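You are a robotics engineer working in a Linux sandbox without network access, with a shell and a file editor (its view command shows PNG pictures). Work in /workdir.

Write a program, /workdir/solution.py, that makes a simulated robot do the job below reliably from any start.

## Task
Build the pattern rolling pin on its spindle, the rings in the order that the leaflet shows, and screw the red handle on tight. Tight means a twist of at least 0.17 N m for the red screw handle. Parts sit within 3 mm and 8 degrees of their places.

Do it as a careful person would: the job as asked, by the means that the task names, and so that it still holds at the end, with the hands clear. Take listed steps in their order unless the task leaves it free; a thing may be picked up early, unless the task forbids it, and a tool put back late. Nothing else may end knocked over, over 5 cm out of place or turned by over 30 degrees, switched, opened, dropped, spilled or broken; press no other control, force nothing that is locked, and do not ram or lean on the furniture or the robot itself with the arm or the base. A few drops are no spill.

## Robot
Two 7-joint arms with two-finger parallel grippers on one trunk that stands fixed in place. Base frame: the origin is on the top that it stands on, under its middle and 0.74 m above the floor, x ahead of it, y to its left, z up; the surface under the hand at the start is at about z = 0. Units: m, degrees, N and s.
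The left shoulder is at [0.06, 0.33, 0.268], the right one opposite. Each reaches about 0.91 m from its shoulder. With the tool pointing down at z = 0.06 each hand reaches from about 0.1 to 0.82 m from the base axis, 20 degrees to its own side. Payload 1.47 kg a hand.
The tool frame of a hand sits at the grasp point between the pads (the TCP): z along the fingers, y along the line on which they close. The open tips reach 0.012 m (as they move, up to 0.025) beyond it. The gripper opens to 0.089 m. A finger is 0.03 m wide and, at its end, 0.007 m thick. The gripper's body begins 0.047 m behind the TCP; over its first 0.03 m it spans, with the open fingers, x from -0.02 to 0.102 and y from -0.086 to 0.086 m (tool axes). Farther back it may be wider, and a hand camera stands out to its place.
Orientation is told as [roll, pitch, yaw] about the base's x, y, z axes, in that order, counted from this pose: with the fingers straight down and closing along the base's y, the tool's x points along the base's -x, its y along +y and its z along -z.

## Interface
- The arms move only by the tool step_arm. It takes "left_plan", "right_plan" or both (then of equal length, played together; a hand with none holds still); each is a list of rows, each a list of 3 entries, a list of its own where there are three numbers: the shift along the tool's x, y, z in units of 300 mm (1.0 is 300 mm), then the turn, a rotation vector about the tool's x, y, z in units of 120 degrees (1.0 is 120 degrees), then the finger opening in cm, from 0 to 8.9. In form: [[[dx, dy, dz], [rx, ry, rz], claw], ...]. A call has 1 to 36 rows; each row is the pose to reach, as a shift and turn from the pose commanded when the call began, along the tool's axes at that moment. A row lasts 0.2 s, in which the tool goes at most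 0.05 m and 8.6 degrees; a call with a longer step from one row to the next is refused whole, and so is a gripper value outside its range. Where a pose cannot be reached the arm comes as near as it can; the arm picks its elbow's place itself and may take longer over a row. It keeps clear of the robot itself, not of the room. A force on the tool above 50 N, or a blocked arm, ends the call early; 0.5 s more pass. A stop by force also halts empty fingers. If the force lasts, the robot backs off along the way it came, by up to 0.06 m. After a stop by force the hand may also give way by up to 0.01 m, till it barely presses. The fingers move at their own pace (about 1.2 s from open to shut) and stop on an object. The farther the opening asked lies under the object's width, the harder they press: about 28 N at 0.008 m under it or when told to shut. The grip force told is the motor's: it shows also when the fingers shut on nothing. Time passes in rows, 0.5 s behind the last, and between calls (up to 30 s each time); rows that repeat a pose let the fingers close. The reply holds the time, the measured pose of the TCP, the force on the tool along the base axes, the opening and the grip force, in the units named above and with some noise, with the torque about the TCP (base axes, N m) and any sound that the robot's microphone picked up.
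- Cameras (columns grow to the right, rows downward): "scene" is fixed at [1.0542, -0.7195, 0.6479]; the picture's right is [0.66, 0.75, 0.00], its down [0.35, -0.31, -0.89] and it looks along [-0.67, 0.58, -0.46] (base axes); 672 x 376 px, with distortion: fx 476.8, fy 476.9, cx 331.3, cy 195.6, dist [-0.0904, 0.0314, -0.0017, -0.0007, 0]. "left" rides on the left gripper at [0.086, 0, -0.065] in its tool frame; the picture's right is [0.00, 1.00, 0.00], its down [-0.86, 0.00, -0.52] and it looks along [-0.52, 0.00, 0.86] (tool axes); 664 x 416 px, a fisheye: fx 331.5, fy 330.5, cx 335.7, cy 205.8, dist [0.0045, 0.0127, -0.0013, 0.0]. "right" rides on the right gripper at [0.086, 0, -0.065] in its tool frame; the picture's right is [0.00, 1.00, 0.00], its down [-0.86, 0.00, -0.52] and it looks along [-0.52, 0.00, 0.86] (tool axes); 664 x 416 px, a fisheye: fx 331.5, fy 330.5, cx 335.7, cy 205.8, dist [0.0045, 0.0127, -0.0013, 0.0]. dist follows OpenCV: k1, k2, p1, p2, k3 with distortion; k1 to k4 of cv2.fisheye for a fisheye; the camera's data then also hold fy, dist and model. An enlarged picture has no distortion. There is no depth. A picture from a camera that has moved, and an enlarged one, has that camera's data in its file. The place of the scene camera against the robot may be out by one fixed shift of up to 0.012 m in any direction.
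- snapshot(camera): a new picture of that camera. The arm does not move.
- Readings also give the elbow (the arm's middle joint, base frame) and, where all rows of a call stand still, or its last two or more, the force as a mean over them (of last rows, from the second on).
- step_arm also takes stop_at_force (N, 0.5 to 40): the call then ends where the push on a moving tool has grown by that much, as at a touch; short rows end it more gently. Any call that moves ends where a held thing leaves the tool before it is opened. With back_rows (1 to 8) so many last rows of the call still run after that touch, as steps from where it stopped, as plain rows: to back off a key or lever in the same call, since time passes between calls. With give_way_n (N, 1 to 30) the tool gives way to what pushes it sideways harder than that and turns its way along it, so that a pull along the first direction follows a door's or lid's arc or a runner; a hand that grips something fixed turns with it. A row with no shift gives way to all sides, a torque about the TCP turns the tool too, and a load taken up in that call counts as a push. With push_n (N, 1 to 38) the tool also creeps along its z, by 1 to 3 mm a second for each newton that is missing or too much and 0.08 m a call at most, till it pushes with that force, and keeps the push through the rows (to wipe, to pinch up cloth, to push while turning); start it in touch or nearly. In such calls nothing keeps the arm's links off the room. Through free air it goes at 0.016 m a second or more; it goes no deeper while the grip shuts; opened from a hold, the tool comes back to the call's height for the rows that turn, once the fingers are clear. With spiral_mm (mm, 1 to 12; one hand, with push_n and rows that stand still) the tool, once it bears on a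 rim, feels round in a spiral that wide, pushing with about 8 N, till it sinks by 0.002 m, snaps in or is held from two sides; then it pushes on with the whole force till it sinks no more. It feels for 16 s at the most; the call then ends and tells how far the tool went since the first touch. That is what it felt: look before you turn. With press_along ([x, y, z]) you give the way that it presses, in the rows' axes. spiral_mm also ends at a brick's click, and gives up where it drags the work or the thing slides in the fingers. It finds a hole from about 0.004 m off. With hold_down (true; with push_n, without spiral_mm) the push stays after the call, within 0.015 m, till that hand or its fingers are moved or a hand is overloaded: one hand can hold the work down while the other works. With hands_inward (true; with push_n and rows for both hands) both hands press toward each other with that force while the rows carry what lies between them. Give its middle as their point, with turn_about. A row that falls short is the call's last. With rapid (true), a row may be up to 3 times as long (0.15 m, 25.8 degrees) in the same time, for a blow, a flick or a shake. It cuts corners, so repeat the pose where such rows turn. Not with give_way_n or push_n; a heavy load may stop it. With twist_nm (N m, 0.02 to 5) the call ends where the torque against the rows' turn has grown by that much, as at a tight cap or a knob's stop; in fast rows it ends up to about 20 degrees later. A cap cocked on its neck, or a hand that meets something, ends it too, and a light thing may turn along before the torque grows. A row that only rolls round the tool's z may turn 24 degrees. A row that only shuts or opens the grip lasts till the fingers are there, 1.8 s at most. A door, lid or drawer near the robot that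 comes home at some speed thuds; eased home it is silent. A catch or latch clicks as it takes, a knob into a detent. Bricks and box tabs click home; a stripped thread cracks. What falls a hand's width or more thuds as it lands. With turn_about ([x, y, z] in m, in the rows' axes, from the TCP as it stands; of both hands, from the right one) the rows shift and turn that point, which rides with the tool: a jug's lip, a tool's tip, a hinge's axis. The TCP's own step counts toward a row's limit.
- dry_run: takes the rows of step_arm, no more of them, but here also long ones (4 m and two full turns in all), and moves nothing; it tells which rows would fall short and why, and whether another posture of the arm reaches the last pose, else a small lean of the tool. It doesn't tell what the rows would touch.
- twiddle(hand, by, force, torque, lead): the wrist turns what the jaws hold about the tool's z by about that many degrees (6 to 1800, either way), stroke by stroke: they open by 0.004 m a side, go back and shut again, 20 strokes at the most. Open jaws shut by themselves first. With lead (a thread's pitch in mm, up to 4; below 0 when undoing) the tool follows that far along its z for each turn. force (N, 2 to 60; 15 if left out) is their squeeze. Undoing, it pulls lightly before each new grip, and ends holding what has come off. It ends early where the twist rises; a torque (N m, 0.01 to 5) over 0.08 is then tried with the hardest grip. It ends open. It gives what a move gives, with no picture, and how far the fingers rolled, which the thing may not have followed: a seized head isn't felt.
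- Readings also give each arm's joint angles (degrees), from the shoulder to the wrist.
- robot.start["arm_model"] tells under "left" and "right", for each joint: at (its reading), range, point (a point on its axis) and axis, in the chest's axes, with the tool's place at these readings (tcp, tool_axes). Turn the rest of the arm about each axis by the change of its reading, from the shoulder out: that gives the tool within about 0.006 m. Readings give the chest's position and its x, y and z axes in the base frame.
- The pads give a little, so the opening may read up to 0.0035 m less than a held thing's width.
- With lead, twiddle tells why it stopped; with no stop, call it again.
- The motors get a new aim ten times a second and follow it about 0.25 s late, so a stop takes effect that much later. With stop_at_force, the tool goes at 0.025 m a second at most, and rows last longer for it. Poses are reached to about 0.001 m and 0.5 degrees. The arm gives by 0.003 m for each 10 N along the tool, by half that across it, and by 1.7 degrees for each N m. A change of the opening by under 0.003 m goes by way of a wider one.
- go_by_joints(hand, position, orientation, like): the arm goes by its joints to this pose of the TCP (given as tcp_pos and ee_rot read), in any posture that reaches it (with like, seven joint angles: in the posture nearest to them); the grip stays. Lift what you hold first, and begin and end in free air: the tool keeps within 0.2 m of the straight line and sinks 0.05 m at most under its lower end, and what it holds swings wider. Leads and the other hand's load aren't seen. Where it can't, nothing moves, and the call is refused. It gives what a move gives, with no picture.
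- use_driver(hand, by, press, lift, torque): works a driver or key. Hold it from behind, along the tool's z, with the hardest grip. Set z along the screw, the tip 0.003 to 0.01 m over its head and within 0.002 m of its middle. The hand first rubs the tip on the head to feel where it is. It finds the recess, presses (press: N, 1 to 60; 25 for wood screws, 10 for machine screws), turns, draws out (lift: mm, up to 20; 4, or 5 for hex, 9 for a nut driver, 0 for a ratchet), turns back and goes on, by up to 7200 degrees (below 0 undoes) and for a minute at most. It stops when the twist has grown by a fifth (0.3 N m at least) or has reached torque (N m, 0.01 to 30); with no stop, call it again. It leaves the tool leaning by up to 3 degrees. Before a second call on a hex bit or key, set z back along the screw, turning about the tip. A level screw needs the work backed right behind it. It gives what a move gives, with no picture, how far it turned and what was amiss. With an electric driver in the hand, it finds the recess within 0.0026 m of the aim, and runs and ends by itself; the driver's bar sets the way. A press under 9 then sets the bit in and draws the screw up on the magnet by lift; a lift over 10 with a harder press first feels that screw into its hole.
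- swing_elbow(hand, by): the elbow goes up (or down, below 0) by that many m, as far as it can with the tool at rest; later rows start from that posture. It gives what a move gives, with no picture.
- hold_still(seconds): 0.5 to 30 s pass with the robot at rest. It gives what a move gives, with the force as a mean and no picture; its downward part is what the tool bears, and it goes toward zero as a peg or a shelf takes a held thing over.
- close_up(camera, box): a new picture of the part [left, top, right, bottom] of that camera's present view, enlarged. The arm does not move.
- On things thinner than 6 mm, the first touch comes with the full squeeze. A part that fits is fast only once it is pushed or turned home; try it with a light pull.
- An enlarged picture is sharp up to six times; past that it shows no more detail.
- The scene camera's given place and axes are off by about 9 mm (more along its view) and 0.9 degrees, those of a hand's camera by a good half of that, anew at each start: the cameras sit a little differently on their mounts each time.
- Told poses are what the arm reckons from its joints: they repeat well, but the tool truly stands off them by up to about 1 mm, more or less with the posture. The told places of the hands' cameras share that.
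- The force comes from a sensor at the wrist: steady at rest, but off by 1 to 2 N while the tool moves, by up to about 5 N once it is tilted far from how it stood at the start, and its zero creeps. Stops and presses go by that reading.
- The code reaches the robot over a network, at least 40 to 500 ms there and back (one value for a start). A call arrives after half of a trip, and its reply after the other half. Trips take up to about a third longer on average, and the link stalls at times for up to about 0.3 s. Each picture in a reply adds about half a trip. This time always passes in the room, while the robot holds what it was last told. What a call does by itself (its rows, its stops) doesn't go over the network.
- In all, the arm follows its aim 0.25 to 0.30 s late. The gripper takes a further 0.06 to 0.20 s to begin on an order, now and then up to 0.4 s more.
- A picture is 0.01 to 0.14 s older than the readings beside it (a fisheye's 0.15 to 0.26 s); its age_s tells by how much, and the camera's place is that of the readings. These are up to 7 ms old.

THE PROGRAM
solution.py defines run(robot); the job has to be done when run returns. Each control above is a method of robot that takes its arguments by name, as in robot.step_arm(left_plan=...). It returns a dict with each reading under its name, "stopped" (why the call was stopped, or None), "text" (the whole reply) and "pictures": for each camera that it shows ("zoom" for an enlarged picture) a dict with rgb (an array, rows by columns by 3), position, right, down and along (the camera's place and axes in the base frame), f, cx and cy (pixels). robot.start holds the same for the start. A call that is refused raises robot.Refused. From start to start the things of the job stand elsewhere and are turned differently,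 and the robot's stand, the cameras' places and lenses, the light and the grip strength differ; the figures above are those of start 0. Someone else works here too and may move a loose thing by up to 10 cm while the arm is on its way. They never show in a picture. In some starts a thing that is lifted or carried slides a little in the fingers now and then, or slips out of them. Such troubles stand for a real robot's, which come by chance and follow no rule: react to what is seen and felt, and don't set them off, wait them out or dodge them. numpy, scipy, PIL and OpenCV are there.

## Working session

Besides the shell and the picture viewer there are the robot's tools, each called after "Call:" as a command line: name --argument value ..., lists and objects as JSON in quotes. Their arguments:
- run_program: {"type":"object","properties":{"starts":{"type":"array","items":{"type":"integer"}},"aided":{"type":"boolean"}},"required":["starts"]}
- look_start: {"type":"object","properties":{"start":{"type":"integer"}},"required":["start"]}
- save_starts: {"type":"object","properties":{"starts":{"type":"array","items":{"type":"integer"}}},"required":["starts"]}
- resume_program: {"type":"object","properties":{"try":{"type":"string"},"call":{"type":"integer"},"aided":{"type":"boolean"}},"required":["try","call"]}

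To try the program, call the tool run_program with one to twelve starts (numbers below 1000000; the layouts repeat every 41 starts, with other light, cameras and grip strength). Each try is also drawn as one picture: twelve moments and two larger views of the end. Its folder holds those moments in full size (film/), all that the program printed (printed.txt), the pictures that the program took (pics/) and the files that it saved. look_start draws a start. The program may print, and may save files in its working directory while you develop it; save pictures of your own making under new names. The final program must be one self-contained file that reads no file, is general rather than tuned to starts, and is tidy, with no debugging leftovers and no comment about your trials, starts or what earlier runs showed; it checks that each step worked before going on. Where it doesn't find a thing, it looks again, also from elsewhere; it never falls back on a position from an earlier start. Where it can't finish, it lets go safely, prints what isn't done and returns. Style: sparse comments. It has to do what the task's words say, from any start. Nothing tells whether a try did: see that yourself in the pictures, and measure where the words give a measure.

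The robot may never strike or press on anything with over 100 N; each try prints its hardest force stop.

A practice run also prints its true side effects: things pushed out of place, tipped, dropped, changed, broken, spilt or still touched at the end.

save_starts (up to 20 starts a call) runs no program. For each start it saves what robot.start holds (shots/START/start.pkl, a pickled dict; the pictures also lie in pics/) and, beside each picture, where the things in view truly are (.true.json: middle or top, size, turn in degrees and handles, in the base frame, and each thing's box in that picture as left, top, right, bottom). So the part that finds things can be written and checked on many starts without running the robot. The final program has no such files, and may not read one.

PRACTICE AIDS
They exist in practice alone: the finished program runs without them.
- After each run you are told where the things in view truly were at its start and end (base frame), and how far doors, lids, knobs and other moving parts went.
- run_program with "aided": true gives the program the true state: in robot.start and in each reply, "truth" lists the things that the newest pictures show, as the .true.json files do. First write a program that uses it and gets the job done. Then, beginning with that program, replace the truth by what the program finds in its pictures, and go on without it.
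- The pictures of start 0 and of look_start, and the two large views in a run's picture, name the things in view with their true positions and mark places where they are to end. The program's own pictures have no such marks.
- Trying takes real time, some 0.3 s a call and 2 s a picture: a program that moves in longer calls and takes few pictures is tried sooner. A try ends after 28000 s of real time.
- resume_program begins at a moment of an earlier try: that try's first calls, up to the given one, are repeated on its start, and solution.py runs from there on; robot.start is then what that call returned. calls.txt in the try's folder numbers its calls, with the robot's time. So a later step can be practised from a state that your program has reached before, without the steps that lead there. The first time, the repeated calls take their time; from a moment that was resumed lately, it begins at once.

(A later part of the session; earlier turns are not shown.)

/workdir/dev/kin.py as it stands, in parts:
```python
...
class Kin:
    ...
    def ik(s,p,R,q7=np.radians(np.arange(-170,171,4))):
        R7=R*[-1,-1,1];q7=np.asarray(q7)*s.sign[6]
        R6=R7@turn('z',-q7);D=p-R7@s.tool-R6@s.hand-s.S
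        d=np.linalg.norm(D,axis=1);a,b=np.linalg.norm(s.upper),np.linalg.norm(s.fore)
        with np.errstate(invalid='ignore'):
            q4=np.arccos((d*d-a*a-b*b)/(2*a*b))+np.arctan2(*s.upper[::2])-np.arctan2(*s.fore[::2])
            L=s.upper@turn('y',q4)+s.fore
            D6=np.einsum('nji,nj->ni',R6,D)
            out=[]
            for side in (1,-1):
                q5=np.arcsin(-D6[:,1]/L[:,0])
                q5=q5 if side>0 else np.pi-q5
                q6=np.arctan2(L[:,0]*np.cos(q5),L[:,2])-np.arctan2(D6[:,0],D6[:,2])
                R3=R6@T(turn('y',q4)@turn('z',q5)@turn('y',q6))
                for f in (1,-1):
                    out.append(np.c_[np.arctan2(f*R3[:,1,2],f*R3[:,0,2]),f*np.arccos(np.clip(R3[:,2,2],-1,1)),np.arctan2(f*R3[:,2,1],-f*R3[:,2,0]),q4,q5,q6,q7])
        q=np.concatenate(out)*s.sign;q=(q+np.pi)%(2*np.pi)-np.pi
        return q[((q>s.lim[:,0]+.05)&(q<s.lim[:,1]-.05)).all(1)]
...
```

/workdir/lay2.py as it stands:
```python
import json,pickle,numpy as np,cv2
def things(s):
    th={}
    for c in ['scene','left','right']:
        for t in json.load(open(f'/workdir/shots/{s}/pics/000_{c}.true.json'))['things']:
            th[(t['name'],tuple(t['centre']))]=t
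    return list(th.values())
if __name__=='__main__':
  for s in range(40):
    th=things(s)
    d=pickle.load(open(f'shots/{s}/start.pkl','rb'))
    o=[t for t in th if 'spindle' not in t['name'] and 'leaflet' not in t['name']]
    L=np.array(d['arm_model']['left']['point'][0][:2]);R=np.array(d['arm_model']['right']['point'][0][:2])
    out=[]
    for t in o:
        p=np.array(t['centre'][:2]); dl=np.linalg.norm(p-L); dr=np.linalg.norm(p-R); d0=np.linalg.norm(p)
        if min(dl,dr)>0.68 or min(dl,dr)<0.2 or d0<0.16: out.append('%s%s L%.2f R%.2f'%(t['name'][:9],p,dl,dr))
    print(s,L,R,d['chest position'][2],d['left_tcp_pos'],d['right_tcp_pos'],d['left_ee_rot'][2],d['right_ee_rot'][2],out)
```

View /workdir/pics/m.png

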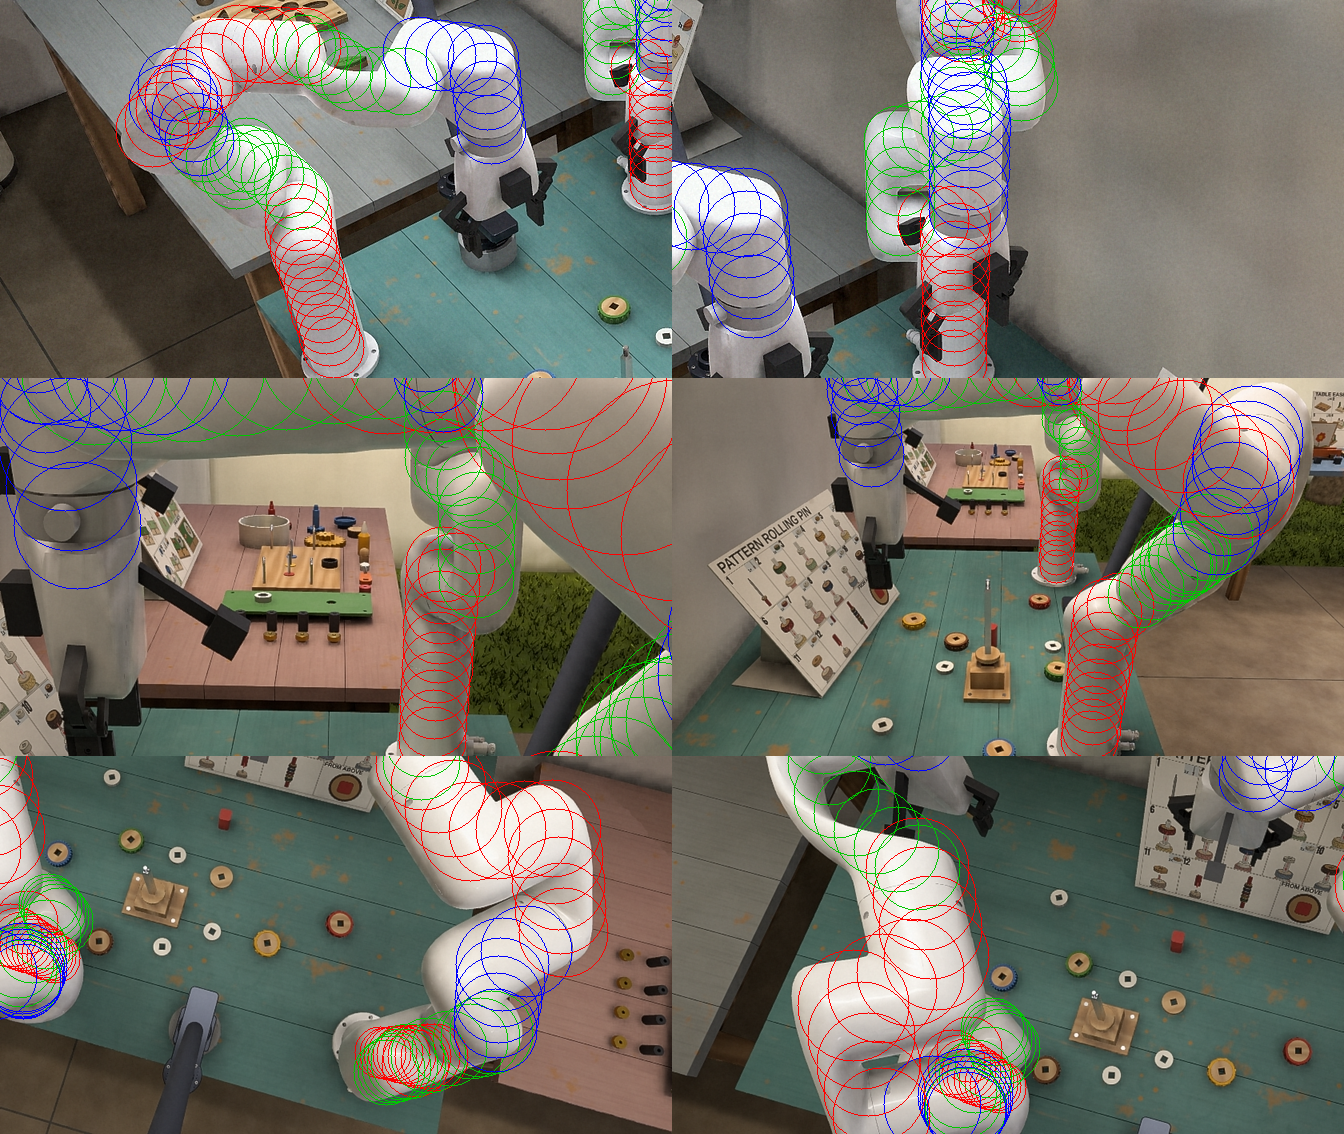

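```bash
mkdir -p /workdir/src; cd /workdir; cat > src/a_head.py <<'E'
"""Builds the pattern rolling pin: reads the leaflet, threads the parts on the spindle, screws the handle on."""
import cv2
import numpy as np
from scipy import ndimage, optimize
from scipy.spatial.transform import Rotation

UP = np.array([0.0, 0.0, 1.0])
TOOL_DOWN = np.diag([-1.0, 1.0, -1.0])

RINGS = ("green", "yellow", "red", "blue", "brown")
SIZES = {"spacer": (0.018, 0.010), "disc": (0.024, 0.010), "handle": (0.012, 0.055)}  # radius, height
SIZES.update({ring: (0.0275, 0.018) for ring in RINGS})
HOLE = 0.0133
CORE_RADIUS = 0.0212
SHAFT = 0.012
FOOT_RADIUS, FOOT_Z, SHOULDER_Z, TIP_Z = 0.024, 0.077, 0.217, 0.233
SHEET_WIDTH, SHEET_DEPTH, SHEET_HEIGHT = 0.42, 0.193, 0.265

PALM = 0.047
PAD_HALF_WIDTH = 0.016
WIDE = 0.089


class Trouble(Exception):
    """A step did not work; it may be tried again."""


class Stuck(Exception):
    """The job cannot be finished."""


# ---------------------------------------------------------------- geometry

def turn(axis, angle):
    angle = np.asarray(angle, float)
    i, j = {"x": (1, 2), "y": (2, 0), "z": (0, 1)}[axis]
    R = np.zeros(angle.shape + (3, 3))
    R[..., 3 - i - j, 3 - i - j] = 1
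    R[..., i, i] = R[..., j, j] = np.cos(angle)
    R[..., j, i], R[..., i, j] = np.sin(angle), -np.sin(angle)
    return R


def tool_axes(yaw, tilt=0.0):
    """The fingers point down; a tilt above zero raises the camera's side."""
    return turn("z", yaw) @ TOOL_DOWN @ turn("y", tilt)


def norm(v):
    return np.linalg.norm(v, axis=-1)


def unit(v):
    return v / (norm(v)[..., None] + 1e-12)


def wrap(angle, period=2 * np.pi):
    return (angle + period / 2) % period - period / 2


def at(xy, z):
    return np.array([xy[0], xy[1], z], float)


def heading(angle):
    return np.stack([np.cos(angle), np.sin(angle), np.zeros_like(angle)], -1)


def steps(first, last, step):
    """Angles in degrees from first to last, as radians."""
    return np.radians(np.arange(first, last + step / 2, step))


def outside(*gaps):
    """Signed distance from a solid, given the gaps along its perpendicular directions."""
    return np.sqrt(sum(np.maximum(g, 0) ** 2 for g in gaps)) + np.minimum(np.max(gaps, axis=0), 0)


def from_post(P, xy, radius, top):
    return outside(np.hypot(P[..., 0] - xy[0], P[..., 1] - xy[1]) - radius, P[..., 2] - top)


def from_box(P, middle, yaw, half):
    return outside(*np.moveaxis(np.abs((P - middle) @ turn("z", yaw)) - half, -1, 0))


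def from_rod(P, a, b, radius):
    a, way = np.array(a), np.subtract(b, a)
    along = np.clip((P - a) @ way / (way @ way), 0, 1)
    return norm(P - a - along[..., None] * way) - radius

E
cat > src/b_body.py <<'E'

# ---------------------------------------------------------------- the robot's body and the room

def beads(radius, *corners):
    points = [corners[0]]
    for a, b in zip(corners, corners[1:]):
        points += list(np.linspace(a, b, int(np.ceil(norm(np.subtract(b, a)) / 0.04)) + 1)[1:])
    return np.array([(*p, radius) for p in points])


LINK_BALLS = [
    beads(0.050, (0, 0, -0.23), (0, 0, 0), (0, 0.03, 0)),
    beads(0.048, (0, 0.075, 0), (0, 0.075, 0.11), (0, 0, 0.13), (0, 0, 0.19)),
    beads(0.048, (0, 0, 0.22), (0.0525, 0, 0.293), (0.0525, -0.03, 0.293)),
    beads(0.046, (0, -0.075, 0), (-0.0775, -0.075, 0.07), (-0.0775, 0, 0.08), (-0.0775, 0, 0.2)),
    beads(0.038, (0, 0, -0.14), (0, -0.055, -0.06), (0, -0.055, 0)),
    beads(0.042, (0, 0, 0), (-0.076, 0, 0), (-0.076, 0, 0.097)),
]


def finger_reach(width):
    """How far the fingertips stand beyond the TCP; the linkage pushes them out as it shuts."""
    return np.sqrt(0.0547 ** 2 - (width / 2 - 0.0095) ** 2) - 0.030


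def hand_balls(width):
    tip, y = finger_reach(width), width / 2
    balls = [(0.092, 0, -0.077, 0.022), (0.06, 0, -0.105, 0.012), (0, 0, -0.074, 0.028)]
    for s in (-1, 1):
        balls += [(x, s * (y + 0.004), tip - 0.004, 0.004) for x in (-0.012, 0, 0.012)]
        balls += [(x, s * (y + 0.007), tip - z, 0.009) for x in (-0.007, 0.007) for z in (0.016, 0.03)]
        balls += [(0, s * (y + 0.016), tip - 0.048, 0.018), (0, s * (y + 0.028), tip - 0.068, 0.016),
                  (0, s * 0.025, -0.074, 0.029), (0, s * 0.018, -0.11, 0.037), (0, s * 0.048, -0.155, 0.013),
                  (-0.051, s * 0.012, -0.083, 0.019), (-0.051, s * 0.012, -0.108, 0.019)]
    return np.array(balls)


class Kinematics:
    def __init__(self, model, chest):
        self.limits = np.radians(model["range"])
        points, axes = np.array(model["point"] + [model["tcp"]]), unit(np.array(model["axis"]))
        for i in range(6, -1, -1):
            back = Rotation.from_rotvec(-axes[i] * np.radians(model["at"][i])).as_matrix()
            points[i + 1:] = (points[i + 1:] - points[i]) @ back.T + points[i]
            axes[i + 1:] = axes[i + 1:] @ back.T
        self.sign = np.sign(axes.sum(1))
        self.shoulder = points[0] + chest
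        self.upper, self.fore, self.wrist, self.tool = np.diff(points[[0, 3, 4, 6, 7]], axis=0) * [1, 0, 1]

    def frames(self, q):
        q, R, axes = q * self.sign, np.eye(3), []
        for i, axis in enumerate("zyzyzyz"):
            R = R @ turn(axis, q[..., i])
            axes.append(R)
        elbow = self.shoulder + axes[2] @ self.upper
        wrist = elbow + axes[3] @ self.fore
        tcp = wrist + axes[5] @ self.wrist + axes[6] @ self.tool
        axes[6] = axes[6] * [-1, -1, 1]
        return [self.shoulder] * 3 + [elbow, wrist, wrist, tcp], axes

    def pose(self, q):
        origins, axes = self.frames(q)
        return origins[6], axes[6]

    def balls(self, q, hand):
        """Middles, radii and link numbers of the balls that cover the arm."""
        groups = [g * [1, self.sign[0], 1, 1] for g in LINK_BALLS] + [hand]
        middles = [o[..., None, :] + g[:, :3] @ np.swapaxes(R, -1, -2) for g, o, R in zip(groups, *self.frames(q))]
        links = np.repeat(np.arange(7), [len(g) for g in groups])
        return np.concatenate(middles, -2), np.concatenate(groups)[:, 3], links

    def solve(self, p, R, q7=steps(-165, 165, 3)):
        """All postures that reach a pose, for the given angles of the last joint."""
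        R7, q7 = R * [-1, -1, 1], np.asarray(q7) * self.sign[6]
        R6 = R7 @ turn("z", -q7)
        span = p - R7 @ self.tool - R6 @ self.wrist - self.shoulder
        a, b = norm(self.upper), norm(self.fore)
        found = []
        with np.errstate(invalid="ignore"):
            q4 = np.arccos((norm(span) ** 2 - a * a - b * b) / (2 * a * b))
            q4 += np.arctan2(*self.upper[::2]) - np.arctan2(*self.fore[::2])
            span4, span6 = self.upper @ turn("y", q4) + self.fore, np.einsum("nji,nj->ni", R6, span)
            roll = np.arcsin(-span6[:, 1] / span4[:, 0])
            for q5 in (roll, np.pi - roll):
                q6 = np.arctan2(span4[:, 0] * np.cos(q5), span4[:, 2]) - np.arctan2(span6[:, 0], span6[:, 2])
                R3 = R6 @ turn("y", -q6) @ turn("z", -q5) @ turn("y", -q4)
                for s in (1, -1):
                    q1, q3 = np.arctan2(s * R3[:, 1, 2], s * R3[:, 0, 2]), np.arctan2(s * R3[:, 2, 1], -s * R3[:, 2, 0])
                    found.append(np.c_[q1, s * np.arccos(np.clip(R3[:, 2, 2], -1, 1)), q3, q4, q5, q6, q7])
        q = wrap(np.concatenate(found) * self.sign)
        return q[self.slack(q) > np.radians(6)]

    def slack(self, q):
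        return np.minimum(q - self.limits[:, 0], self.limits[:, 1] - q).min(-1)

    def follow(self, q, p, R):
        """The posture for a nearby pose that changes q least, or None."""
        found = self.solve(p, R, q[6] + steps(-60, 60, 1))
        if not len(found):
            return None
        best = found[norm(found - q).argmin()]
        return best if np.abs(best - q).max() < 1.0 else None


class Part:
    def __init__(self, kind, xy, yaw=0.0):
        self.kind, self.xy, self.yaw = kind, np.array(xy[:2], float), yaw
        self.radius, self.height = SIZES[kind]


class Room:
    def __init__(self):
        self.spindle = self.spindle_yaw = self.leaflet = self.wall = None
        self.spindle_top = TIP_Z
        self.parts = []

    def from_spindle(self, P):
        xy, yaw = self.spindle, self.spindle_yaw
        return np.min([from_post(P, xy, 0.009, self.spindle_top), from_post(P, xy, 0.028, self.spindle_top - 0.016),
                       from_box(P, at(xy, 0), yaw, (0.036, 0.036, 0.062)),
                       from_box(P, at(xy, 0), yaw, (0.062, 0.047, 0.012))], axis=0)

    def from_leaflet(self, P):
        x, y, z = np.moveaxis((P - at(self.leaflet, 0)) @ turn("z", self.leaflet[2]), -1, 0)
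        face = (z * SHEET_DEPTH - y * SHEET_HEIGHT) / np.hypot(SHEET_DEPTH, SHEET_HEIGHT)
        return outside(np.abs(x) - SHEET_WIDTH / 2, np.max([face, z - SHEET_HEIGHT, y - SHEET_DEPTH], axis=0))

    @staticmethod
    def from_mast(P):
        return np.min([from_post(P, (0, 0), 0.051, 0.07), from_box(P, (-0.015, 0, 0.085), 0.0, (0.088, 0.027, 0.012)),
                       from_rod(P, (0, 0, 0.1), (-0.1, 0, 0.9), 0.03),
                       from_box(P, (-0.08, 0, 1.0), 0.0, (0.14, 0.12, 0.16))], axis=0)

    def gap(self, P, radii, skip=()):
        """Free room round balls at P, beyond a margin that suits each obstacle."""
        gaps = [self.from_mast(P) - 0.003]
        if self.spindle is not None and "spindle" not in skip:
            gaps.append(self.from_spindle(P) - 0.003)
        if self.leaflet is not None:
            gaps.append(self.from_leaflet(P) - 0.012)
        if self.wall is not None:
            gaps.append(self.wall[1] - P @ self.wall[0] - 0.012)
        gap = np.min(gaps, axis=0)
        low = P[..., 2] < 0.15
        for part in self.parts:
            if part not in skip:
                radius = 0.017 if part.kind == "handle" else part.radius
                gap[low] = np.minimum(gap[low], from_post(P[low], part.xy, radius, part.height) - 0.002)
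        return gap - radii

E
cat > src/c_arm.py <<'E'

# ---------------------------------------------------------------- moving an arm

class Arm:
    def __init__(self, robot, name, room):
        self.robot, self.name, self.room = robot, name, room
        start = robot.start
        self.kin = Kinematics(start["arm_model"][name], start["chest position"])
        self.other = None
        self.load = np.zeros((0, 4))
        self.opening = WIDE
        self.read(start)
        self.aim_p, self.aim_R = self.p, self.R

    def read(self, reply):
        value = lambda key: np.array(reply[f"{self.name}_{key}"], float)
        self.reply = reply
        self.p, self.q, self.width = value("tcp_pos"), np.radians(value("joint angles")), float(value("grip_width"))
        self.R = Rotation.from_euler("xyz", value("ee_rot"), degrees=True).as_matrix() @ TOOL_DOWN
        self.force, self.torque = value("contact_force"), value("torque")
        return reply

    def hand(self, width=None):
        return np.r_[hand_balls(self.width if width is None else width), self.load]

    def clearance(self, Q, width=None, skip=()):
        """The least free room of each posture; below zero it is too tight."""
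        P, radii, link = self.kin.balls(np.atleast_2d(Q), self.hand(width))
        moving = link > 0
        gap = self.room.gap(P[:, moving], (radii + 0.008 * (link < 6))[moving], skip).min(1)
        gap = np.minimum(gap, (P[..., 2] - radii + np.where(radii > 0.0105, -0.005, 0.03))[:, moving].min(1))

        def between(A, ra, B, rb):
            square = (A * A).sum(-1)[..., None] + (B * B).sum(-1)[..., None, :] - 2 * A @ np.swapaxes(B, -1, -2)
            return (np.sqrt(np.maximum(square, 0)) - ra[:, None] - rb).min((1, 2))

        near, far = link < 2, link > 3
        gap = np.minimum(gap, between(P[:, far], radii[far], P[:, near], radii[near]) - 0.006)
        near, far = (link == 2) | (link == 3), link == 6
        gap = np.minimum(gap, between(P[:, far], radii[far], P[:, near], radii[near]))
        theirs, their_radii, _ = self.other.kin.balls(self.other.q, self.other.hand())
        if "other" in skip:
            theirs, their_radii = theirs[:12], their_radii[:12]
        return np.minimum(gap, between(P[:, moving], radii[moving], theirs, their_radii) - 0.015)

    def awkwardness(self, Q):
        """Prefers a high elbow, joints away from their ends, a bent wrist and little travel."""
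        elbow = self.kin.frames(Q)[0][3]
        return (8 * (0.57 - elbow[..., 2]) + 3 * np.maximum(0.4 - self.kin.slack(Q), 0)
                + 3 * np.maximum(0.35 - np.abs(Q[..., 5]), 0) + 0.15 * norm(Q - self.q)
                + 0.15 * np.abs(Q[..., 2]) + 0.25 * np.abs(Q[..., 4]))

    def posture(self, poses, width=None, skip=(), free=()):
        """The best (cost, posture) at the first pose from which the other poses can be reached in a straight line."""
        Q = self.kin.solve(*poses[0])
        if not len(Q):
            return None
        cost = self.awkwardness(Q)
        order = cost.argsort()[:60]
        Q, cost = Q[order], cost[order]
        gap = self.clearance(Q, width, skip)
        cost = (cost + 30 * np.maximum(0.03 - gap, 0))[gap > 0]
        best = None
        for i in cost.argsort()[:8]:
            track = [Q[gap > 0][i]]
            for pose in poses[1:]:
                if track[-1] is not None:
                    track.append(self.kin.follow(track[-1], *pose))
            if track[-1] is None:
                continue
            least = self.clearance(np.array(track), width, (*skip, *free)).min()
            total = self.awkwardness(np.array(track)).max() + 30 * max(0.03 - min(least, gap[gap > 0][i]), 0)
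            if least > 0 and (best is None or total < best[0]):
                best = total, track[0]
        return best

    def route(self, goal):
        """Postures that lead to the goal along straight lines in joint space."""
        def lifted(q):
            p, R = self.kin.pose(q)
            found = [q]
            while found[-1] is not None and p[2] < 0.36:
                p = p + 0.05 * UP
                found.append(self.kin.follow(found[-1], p, R))
            return [q for q in found if q is not None]

        known = {}

        def free(a, b):
            key = a.tobytes(), b.tobytes()
            if key not in known:
                Q = np.linspace(a, b, int(norm(b - a) / 0.03) + 2)
                away = np.minimum(norm(Q - self.q), norm(Q - goal))
                wanted = np.minimum(least + 0.04 * away, margin)
                known[key] = (self.clearance(Q[::6]) > wanted[::6]).all() and (self.clearance(Q) > wanted).all()
            return known[key]

        least = min(self.clearance([self.q, goal]).min(), 0.01) - 0.003
        rng = np.random.default_rng(0)
        ups, downs = lifted(self.q), lifted(goal)
        for margin, spread, count in ((0.02, 0, 0), (0.02, 0.35, 60), (0.008, 0.35, 60), (0.008, 0.8, 300)):
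            ways = [[self.q, a, b, goal] for a in ups for b in downs]
            for _ in range(count):
                a, b = ups[rng.integers(len(ups))], downs[rng.integers(len(downs))]
                via = a + (b - a) * rng.uniform(0.1, 0.9, 7) + rng.normal(0, spread, 7) * [1, 1, 1, 1, 0.5, 0.7, 1]
                if self.kin.slack(via) > 0.15:
                    ways.append([self.q, a, via, b, goal])
            for way in sorted(ways, key=lambda w: norm(np.diff(w, axis=0)).sum() + 0.1 * len({id(q) for q in w})):
                legs = [(a, b) for a, b in zip(way, way[1:]) if a is not b]
                if all(free(a, b) for a, b in legs):
                    return [b for _, b in legs]
        raise Trouble(f"no free way for the {self.name} arm")

    def travel(self, goal):
        last = self.q
        for corner in self.route(goal):
            count = int(np.ceil(np.abs((corner - last) * [1, 1, 1, 1, 1, 0.7, 0.25]).max() / 0.7))
            for q in np.linspace(last, corner, count + 1)[1:]:
                p, R = self.kin.pose(q)
                angles = Rotation.from_matrix(R @ TOOL_DOWN).as_euler("xyz", degrees=True)
                try:
                    reply = self.read(self.robot.go_by_joints(hand=self.name, position=p.tolist(),
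                                                              orientation=angles.tolist(), like=np.degrees(q).tolist()))
                except self.robot.Refused as refusal:
                    raise Trouble(f"the {self.name} arm refuses: {refusal}")
                self.aim_p, self.aim_R = (self.p, self.R) if reply["stopped"] else (p, R)
                if reply["stopped"]:
                    raise Trouble(reply["stopped"])
            last = corner

    def move(self, p=None, R=None, opening=None, pace=0.03, rest=0, **options):
        """A straight move of the tool; tells whether it got there."""
        p, R = self.aim_p if p is None else p, self.aim_R if R is None else R
        self.opening = self.opening if opening is None else float(np.clip(opening, 0, WIDE))
        way = p - self.aim_p
        shift, spin = way @ self.aim_R, Rotation.from_matrix(self.aim_R.T @ R).as_rotvec(degrees=True)
        count = int(min(max(norm(shift) / pace, norm(spin) / 8) + 1, 36 - rest))
        shares = np.minimum(np.arange(1, count + rest + 1) / count, 1)
        rows = [[(shift * s / 0.3).tolist(), (spin * s / 120).tolist(), round(self.opening * 100, 3)] for s in shares]
        try:
            reply = self.read(self.robot.step_arm(**{f"{self.name}_plan": rows}, **options))
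        except self.robot.Refused as refusal:
            raise Trouble(f"the {self.name} arm refuses: {refusal}")
        whole = not reply["stopped"] and not any("out of reach" in key for key in reply)
        if whole and not {"push_n", "give_way_n"} & set(options):
            self.aim_p, self.aim_R = p, R
        elif "row's line" in (reply["stopped"] or "") and norm(spin) < 0.1:
            self.aim_p = self.aim_p + unit(way) * (unit(way) @ (self.p - self.aim_p))
        else:
            self.aim_p, self.aim_R = self.p, self.R
        return whole

E
cat > src/d_grasp.py <<'E'

def grip_pose(part, yaw, tilt):
    R = tool_axes(yaw, tilt)
    tip = finger_reach(2 * part.radius)
    if part.kind == "handle":
        return at(part.xy, 0.038) - R @ [0, 0, tip - 0.016], R
    side = -1 if tilt >= 0 else 1
    inset = min(PAD_HALF_WIDTH, 0.22 * part.height / max(np.tan(abs(tilt)), 1e-6))
    corner = at(part.xy, 0.0015) - side * inset * heading(yaw)
    return corner - R @ [side * PAD_HALF_WIDTH, 0, tip], R


def plan_grip(arm, part, tilts, skip=(), hover=0.06):
    width = 2 * part.radius + 0.018
    hand = hand_balls(width)
    options = []
    for tilt in tilts:
        yaws = steps(0, 350, 10)
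        if part.kind == "handle":
            yaws = part.yaw + steps(0, 270, 90)
        for yaw in yaws:
            p, R = grip_pose(part, yaw, tilt)
            P = p + hand[:, :3] @ R.T + np.linspace(0, hover, 4)[:, None, None] * UP
            gap = arm.room.gap(P, hand[:, 3], (part, *skip)).min()
            if gap > 0:
                found = arm.posture([(p + hover * UP, R), (p + hover / 2 * UP, R), (p, R)], width, (part, *skip))
                if found:
                    options.append((found[0] + abs(tilt) + 60 * max(0.012 - gap, 0), found[1], yaw, tilt, gap))
    return min(options, key=lambda o: o[0], default=None)
E
cat > dev/mock.py <<'E'
import pickle,sys,time,json
sys.path.insert(0,'/workdir')
from lay2 import things
def kind_of(n):
    for k in ('spacer','disc','handle')+RINGS:
        if k in n: return k
class Mock:
    class Refused(Exception): pass
    def __init__(s,n): s.start=pickle.load(open(f'/workdir/shots/{n}/start.pkl','rb'))
def true_room(th,room=None):
    room=room or Room()
    for t in th:
        if 'spindle' in t['name']:
            room.spindle=np.array(t['centre'][:2]);room.spindle_yaw=np.radians(t['yaw'])
            n=heading(room.spindle_yaw+np.pi/2);room.wall=(n,n[:2]@room.spindle+0.55)
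        elif 'leaflet' in t['name']:
            y=np.radians(t['yaw']);room.leaflet=np.r_[np.array(t['centre'][:2])-0.0965*heading(y+np.pi/2)[:2],y]
        else: room.parts.append(Part(kind_of(t['name']),t['centre'],np.radians(t['yaw'])))
    if room.leaflet is None: room.leaflet=np.r_[room.spindle+[0.2,0.27],0]
    return room
E
cat > /tmp/t.py <<'E'
for f in ('src/a_head','src/b_body','src/c_arm','src/d_grasp','dev/mock'): exec(open(f'/workdir/{f}.py').read())
np.set_printoptions(precision=3,suppress=True,linewidth=200)
for s in range(40):
    rb=Mock(s);room=true_room(things(s))
    R=Arm(rb,'right',room);L=Arm(rb,'left',room);R.other=L;L.other=R
    t=time.time();print(s,'start clear',R.clearance(R.q),L.clearance(L.q))
    for p in room.parts:
        g=plan_grip(R,p,[0],('other',))
        if g is None or g[0]>3:
            print('   ',p.kind,p.xy,'R0',g and round(g[0],2))
            for A in (R,L):
                g=plan_grip(A,p,steps(-20,50,10),('other',))
                print('         ',A.name,g and (round(g[0],2),np.degrees(g[1]).round(),np.degrees(g[2:4]),round(g[4],3)))
E
time python3 /tmp/t.py > /tmp/o.txt; cat /tmp/o.txt | sed 's/np.float64//g; s/array//g' | cut -c1-130
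```

```text
0 start clear [0.121] [0.059]
1 start clear [0.148] [-0.015]
    spacer [ 0.827 -0.153] R0 None
          right ((2.75), ([ 11.,  55.,   2.,  69.,   5.,  26., -12.]), ([200.,  30.]), (0.031))
          left None
    red [ 0.748 -0.078] R0 None
          right ((2.16), ([  22.,   48.,    0.,   76.,  -12.,   38., -150.]), ([  0., -20.]), (0.051))
          left ((2.8), ([32., 58., -2., 64.,  2., 28.,  0.]), ([150.,  30.]), (0.071))
2 start clear [0.063] [0.017]
    disc [ 0.487 -0.021] R0 None
          right ((1.75), ([ 33.,  28.,   3., 102.,  -1.,  60.,   6.]), ([210., -10.]), (0.016))
          left ((1.93), ([ 34.,  28.,   2., 103.,  10.,  54.,  60.]), ([210., -10.]), (0.016))
3 start clear [0.152] [-0.013]
    yellow [0.776 0.04 ] R0 None
          right ((2.95), ([28., 59., -1., 61.,  5., 30., -6.]), ([210.,  30.]), (0.054))
          left ((2.49), ([  24.,   59.,   -1.,   57.,  -10.,   46., -150.]), ([  0., -20.]), (0.048))
4 start clear [0.12] [0.001]
    yellow [0.677 0.08 ] R0 None
          right ((2.6), ([ 24.,  59.,  17.,  55., -13.,  58., -12.]), ([230.,  10.]), (0.028))
          left ((1.58), ([  22.,   48.,   -0.,   71.,    0.,   61., -108.]), ([50.,  0.]), (0.033))
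    spacer [ 0.741 -0.019] R0 None
          right ((2.71), ([24., 61.,  2., 49., -3., 60.,  6.]), ([200.,  10.]), (0.025))
          left ((2.86), ([ 26.,  56.,   0.,  61.,   7.,  43., -18.]), ([140.,  20.]), (0.018))
    spacer [ 0.79  -0.172] R0 None
          right ((2.28), ([  16.,   52.,   -3.,   68.,   -9.,   42., -150.]), ([350., -20.]), (0.061))
          left None
5 start clear [0.146] [-0.019]
    disc [0.115 0.016] R0 None
          right ((1.5), ([  82.,    4.,  -15.,  139.,   30.,   59., -144.]), ([10., 30.]), (0.02))
          left ((1.4), ([  62.,   -7.,    1.,  152.,   38.,   51., -135.]), ([10., 30.]), (0.02))
6 start clear [0.147] [-0.024]
    spacer [ 0.856 -0.139] R0 None
          right ((3.11), ([11., 64.,  4., 52.,  1., 34., -9.]), ([200.,  30.]), (0.08))
          left None
    spacer [ 0.75  -0.025] R0 None
          right ((2.4), ([23., 53., -0., 67.,  4., 40., -9.]), ([210.,  20.]), (0.041))
          left ((2.6), ([ 20.,  53.,   9.,  73.,   2.,  25., -18.]), ([140.,  30.]), (0.03))
7 start clear [0.063] [0.011]
    spacer [0.825 0.102] R0 None
          right None
          left ((2.77), ([16., 58.,  1., 64.,  3., 28., -6.]), ([160.,  30.]), (0.044))
    red [ 0.847 -0.072] R0 None
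          right ((3.24), ([18., 67.,  0., 47.,  1., 36., -3.]), ([200.,  30.]), (0.101))
          left None
    brown [0.701 0.071] R0 None
          right ((2.63), ([  37.,   58.,   -3.,   57.,  -15.,   52., -126.]), ([350., -20.]), (0.035))
          left ((1.7), ([  26.,   46.,   -4.,   77.,   -4.,   49., -144.]), ([ 10., -10.]), (0.047))
8 start clear [0.127] [-0.015]
    handle [ 0.43  -0.158] R0 None
          right ((1.62), ([ 14.,   3.,   2., 135.,  26.,  50.,  57.]), ([121., -20.]), (0.018))
          left ((2.63), ([ 64.,  34., -10.,  91.,  -5.,  55., -90.]), ([391., -10.]), (0.004))
9 start clear [0.118] [-0.024]
    yellow [0.75  0.015] R0 None
          right ((2.51), ([  32.,   59.,   -7.,   56.,   -6.,   48., -147.]), ([  0., -20.]), (0.07))
          left ((2.33), ([  32.,   55.,   -8.,   64.,   -3.,   44., -150.]), ([  0., -20.]), (0.07))
10 start clear [0.162] [0.063]
    spacer [0.391 0.347] R0 None
          right ((2.33), ([ 61.,  53.,   4.,  67.,   5.,  41., -21.]), ([260.,  20.]), (0.047))
          left ((0.37), ([ -3., -12.,   0., 156.,   0.,  36., 147.]), ([330.,   0.]), (0.05))
    spacer [0.011 0.09 ] R0 None
          right ((2.18), ([ 59.,  22.,  41., 117., -15.,  67.,   9.]), ([280., -20.]), (0.011))
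          left ((2.97), ([  6.,  18., 118., 153., 138., -39.,  99.]), ([300., -10.]), (0.005))
    red [0.109 0.184] R0 None
          right ((1.53), ([  81.,   14.,    6.,  129.,  -36.,   28., -102.]), ([ 40., -20.]), (0.023))
          left ((1.8), ([ 60., -29.,  30., 166.,   1.,  66., 153.]), ([250.,  30.]), (0.024))
    blue [0.284 0.405] R0 None
          right ((3.12), ([ 55.,  66.,  26.,  48.,   5.,  55., -69.]), ([310.,  30.]), (0.03))
          left ((0.93), ([-25., -16.,  -1., 158.,   9.,  57.,  18.]), ([230., -20.]), (0.031))
11 start clear [0.051] [-0.007]
    red [0.677 0.154] R0 None
          right ((3.77), ([ 33.,  66.,   6.,  43.,   8.,  55., -39.]), ([250.,  20.]), (0.011))
          left ((1.83), ([ 17.,  42.,  -2.,  81.,   2.,  57., -75.]), ([90.,  0.]), (0.017))
    disc [ 0.833 -0.014] R0 None
          right ((4.25), ([ 18.,  65.,   5.,  56.,  22.,  23., -39.]), ([220.,  40.]), (0.008))
          left ((4.13), ([ 21.,  67.,   4.,  53.,   5.,  20., -12.]), ([150.,  40.]), (0.012))
    handle [ 0.731 -0.026] R0 None
          right ((2.21), ([  30.,   52.,   -4.,   65.,  -15.,   51., -123.]), ([-20., -20.]), (0.054))
          left ((2.36), ([31., 52., -4., 66.,  0., 42.,  9.]), ([160.,  20.]), (0.054))
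12 start clear [0.138] [-0.015]
13 start clear [0.145] [-0.023]
    red [0.685 0.066] R0 None
          right ((2.54), ([  35.,   59.,   -2.,   52.,   -4.,   60., -144.]), ([  0., -10.]), (0.023))
          left ((1.82), ([ 24.,  51.,  -2.,  65.,   2.,  64., -48.]), ([110.,   0.]), (0.035))
    disc [ 0.804 -0.096] R0 None
          right ((2.67), ([ 11.,  54.,   9.,  71.,   2.,  26., -18.]), ([210.,  30.]), (0.065))
          left ((3.74), ([29., 71.,  1., 45., -1., 24.,  0.]), ([150.,  40.]), (0.048))
14 start clear [0.13] [0.01]
    spacer [0.557 0.027] R0 None
          right ((1.77), ([ 40.,  41.,  -2.,  81.,  -8.,  64., -48.]), ([270., -10.]), (0.027))
          left ((1.39), ([ 30.,  31.,   1., 100.,  -1.,  50., -48.]), ([100.,   0.]), (0.02))
    spacer [0.638 0.124] R0 None
          right ((2.32), ([  42.,   50.,   -2.,   72.,  -13.,   42., -141.]), ([ 10., -20.]), (0.026))
          left ((1.23), ([  23.,   36.,   -4.,   90.,    3.,   54., -102.]), ([60.,  0.]), (0.029))
    handle [0.737 0.002] R0 None
          right ((2.37), ([  26.,   53.,    3.,   64.,  -17.,   47., -141.]), ([ -1., -20.]), (0.068))
          left ((2.14), ([  34.,   52.,   -9.,   66.,   -3.,   44., -150.]), ([ -1., -20.]), (0.068))
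15 start clear [0.113] [-0.016]
    handle [ 0.779 -0.051] R0 None
          right ((2.44), ([  25.,   57.,   -3.,   56.,   -8.,   48., -150.]), ([358., -20.]), (0.055))
          left ((3.17), ([ 39.,  65., -17.,  48.,  -0.,  42.,  33.]), ([178.,  30.]), (0.056))
16 start clear [0.114] [0.003]
17 start clear [0.123] [0.019]
18 start clear [0.136] [0.007]
19 start clear [0.14] [-0.019]
20 start clear [0.152] [0.064]
    spacer [0.171 0.51 ] R0 None
          right None
          left ((1.11), ([-62., -24.,  14., 164.,  -5.,  57., 153.]), ([20., 20.]), (0.08))
    spacer [0.32  0.359] R0 None
          right ((2.42), ([ 64.,  63.,   6.,  46.,   3.,  66., -54.]), ([300.,  10.]), (0.039))
          left ((0.82), ([  6., -16.,  -2., 157., -19.,  54., 147.]), ([310.,  20.]), (0.031))
    blue [0.315 0.455] R0 None
          right ((3.66), ([ 53.,  72.,  32.,  47.,   2.,  38., -54.]), ([290.,  40.]), (0.028))
          left ((0.69), ([-27., -14.,  -1., 156.,   5.,  47.,  18.]), ([230., -10.]), (0.041))
    disc [0.191 0.323] R0 None
          right ((3.12), ([65., 53., 18., 62., -6., 70., 69.]), ([190., -10.]), (0.012))
          left ((2.51), ([  -0.,  -28.,  -34.,  169.,    6.,   70., -150.]), ([60., 40.]), (0.026))
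21 start clear [0.14] [0.013]
    spacer [ 0.712 -0.001] R0 None
          right ((2.48), ([ 19.,  54.,   6.,  62.,  15.,  53., -66.]), ([260.,  20.]), (0.03))
          left ((2.21), ([ 19.,  50.,   8.,  72.,   8.,  42., -42.]), ([120.,  20.]), (0.03))
22 start clear [0.125] [0.007]
    blue [ 0.381 -0.149] R0 None
          right ((1.86), ([ 23.,  -8.,   0., 154.,  38.,  31.,  81.]), ([ 90., -20.]), (0.013))
          left ((2.47), ([ 62.,  44.,  -2.,  75.,  -9.,  78., -27.]), ([ 90., -20.]), (0.013))
23 start clear [0.152] [0.151]
24 start clear [0.142] [0.15]
    red [0.132 0.057] R0 None
          right ((2.02), ([128.,   2., -44., 141., -13.,  40., -66.]), ([340., -10.]), (0.005))
          left ((2.26), ([ 91., -25., -12., 168., -25.,  36., -90.]), ([350., -10.]), (0.007))
    spacer [0.173 0.379] R0 3.38
          right ((2.91), ([ 77.,  60.,   2.,  50.,   8.,  67., -75.]), ([330.,  10.]), (0.123))
          left ((1.8), ([  28.,  -35.,  -65.,  161.,  -19.,   79., -150.]), ([40., 40.]), (0.134))
25 start clear [0.116] [0.116]
    spacer [0.32  0.417] R0 None
          right ((3.41), ([ 58.,  58.,  19.,  67., -17.,  28.,  -3.]), ([260.,  30.]), (0.012))
          left ((0.82), ([-12., -16.,  -7., 158.,  -2.,  48.,   3.]), ([200., -10.]), (0.037))
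    spacer [0.254 0.397] R0 None
          right ((2.59), ([  84.,   56.,  -11.,   61.,   -5.,   47., -138.]), ([ 40., -20.]), (0.022))
          left ((1.23), ([  10.,  -28.,  -37.,  163.,  -12.,   61., -153.]), ([40., 20.]), (0.033))
26 start clear [0.144] [-0.017]
    spacer [ 0.754 -0.102] R0 None
          right ((2.1), ([  19.,   48.,    0.,   76.,  -11.,   38., -153.]), ([  0., -20.]), (0.061))
          left ((3.08), ([32., 64., -1., 53., -1., 33.,  3.]), ([150.,  30.]), (0.059))
    red [0.703 0.035] R0 None
          right ((2.33), ([ 29.,  57.,   0.,  57.,   2.,  56., -12.]), ([220.,  10.]), (0.035))
          left ((1.89), ([  21.,   42.,    6.,   86.,  -16.,   33., -153.]), ([350., -20.]), (0.031))
27 start clear [0.075] [-0.021]
    spacer [ 0.489 -0.02 ] R0 None
          right ((1.75), ([ 33.,  28.,   3., 101.,  -1.,  61.,   6.]), ([210., -10.]), (0.016))
          left ((1.93), ([ 34.,  29.,   2., 100.,   9.,  56.,  51.]), ([200., -10.]), (0.016))
28 start clear [0.132] [0.12]
29 start clear [0.079] [0.014]
30 start clear [0.156] [0.098]
    spacer [0.47  0.322] R0 None
          right ((2.43), ([  57.,   59.,    5.,   57.,  -15.,   46., -153.]), ([ 40., -20.]), (0.032))
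          left ((0.55), ([  3.,   3.,  -2., 140.,   0.,  37., 141.]), ([320.,   0.]), (0.074))
    blue [0.271 0.375] R0 None
          right ((2.35), ([ 64.,  59.,  14.,  53.,  -7.,  60., -36.]), ([290.,  10.]), (0.078))
          left ((1.05), ([-35., -24.,  33., 162.,   5.,  57., 150.]), ([340.,  20.]), (0.073))
    brown [0.115 0.234] R0 None
          right None
          left ((2.42), ([ 56., -30.,  38., 169.,   1.,  73., 153.]), ([250.,  40.]), (0.013))
31 start clear [0.145] [0.047]
    red [0.611 0.176] R0 None
          right ((2.43), ([ 37.,  53.,   5.,  68.,   9.,  43., -36.]), ([250.,  20.]), (0.029))
          left ((1.0), ([ 17.,  29.,  -1., 102.,   1.,  49., -75.]), ([90.,  0.]), (0.031))
32 start clear [0.132] [0.032]
    spacer [0.731 0.015] R0 None
          right ((2.42), ([  35.,   55.,   -9.,   63.,   -4.,   45., -147.]), ([  0., -20.]), (0.044))
          left ((2.12), ([  34.,   52.,  -10.,   70.,   -2.,   41., -150.]), ([  0., -20.]), (0.044))
33 start clear [0.131] [-0.013]
    spacer [0.765 0.051] R0 None
          right ((3.18), ([ 14.,  65.,  23.,  52.,  -2.,  41., -39.]), ([240.,  30.]), (0.047))
          left ((2.34), ([  23.,   55.,   -0.,   63.,  -11.,   44., -150.]), ([  0., -20.]), (0.031))
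34 start clear [0.141] [0.141]
    spacer [0.096 0.426] R0 None
          right None
          left ((2.23), ([ -20.,  -27.,  -74.,  159.,  -11.,   80., -153.]), ([100.,  50.]), (0.028))
    spacer [0.089 0.023] R0 None
          right ((2.3), ([ 38.,   2.,  40., 140.,  17.,  54.,  36.]), ([210., -20.]), (0.006))
          left ((2.61), ([ 70., -19.,   7., 163.,  38.,  36.,  75.]), ([210., -20.]), (0.006))
    disc [0.187 0.479] R0 None
          right ((3.93), ([ 80.,  65.,   1.,  51.,   7.,  35., -15.]), ([270.,  30.]), (0.038))
          left ((1.22), ([  -1.,  -30.,  -62.,  158.,  -14.,   67., -144.]), ([80., 30.]), (0.045))
35 start clear [0.092] [0.021]
    handle [ 0.736 -0.04 ] R0 None
          right ((2.19), ([ 16.,  48.,   7.,  73.,   7.,  42., -33.]), ([229.,  20.]), (0.05))
          left ((2.42), ([ 24.,  49.,   5.,  76.,   8.,  26., -21.]), ([139.,  30.]), (0.047))
36 start clear [0.093] [-0.017]
    spacer [0.663 0.128] R0 None
          right ((2.4), ([  44.,   56.,   -9.,   62.,   -4.,   45., -147.]), ([ 10., -20.]), (0.04))
          left ((1.34), ([  23.,   35.,   -4.,   95.,   -4.,   42., -147.]), ([ 10., -10.]), (0.038))
37 start clear [0.122] [-0.018]
38 start clear [0.138] [0.161]
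    spacer [ 0.092 -0.008] R0 None
          right None
          left None
39 start clear [0.074] [-0.015]
real	5m10.868s
user	5m10.173s
sys	0m0.706s
```

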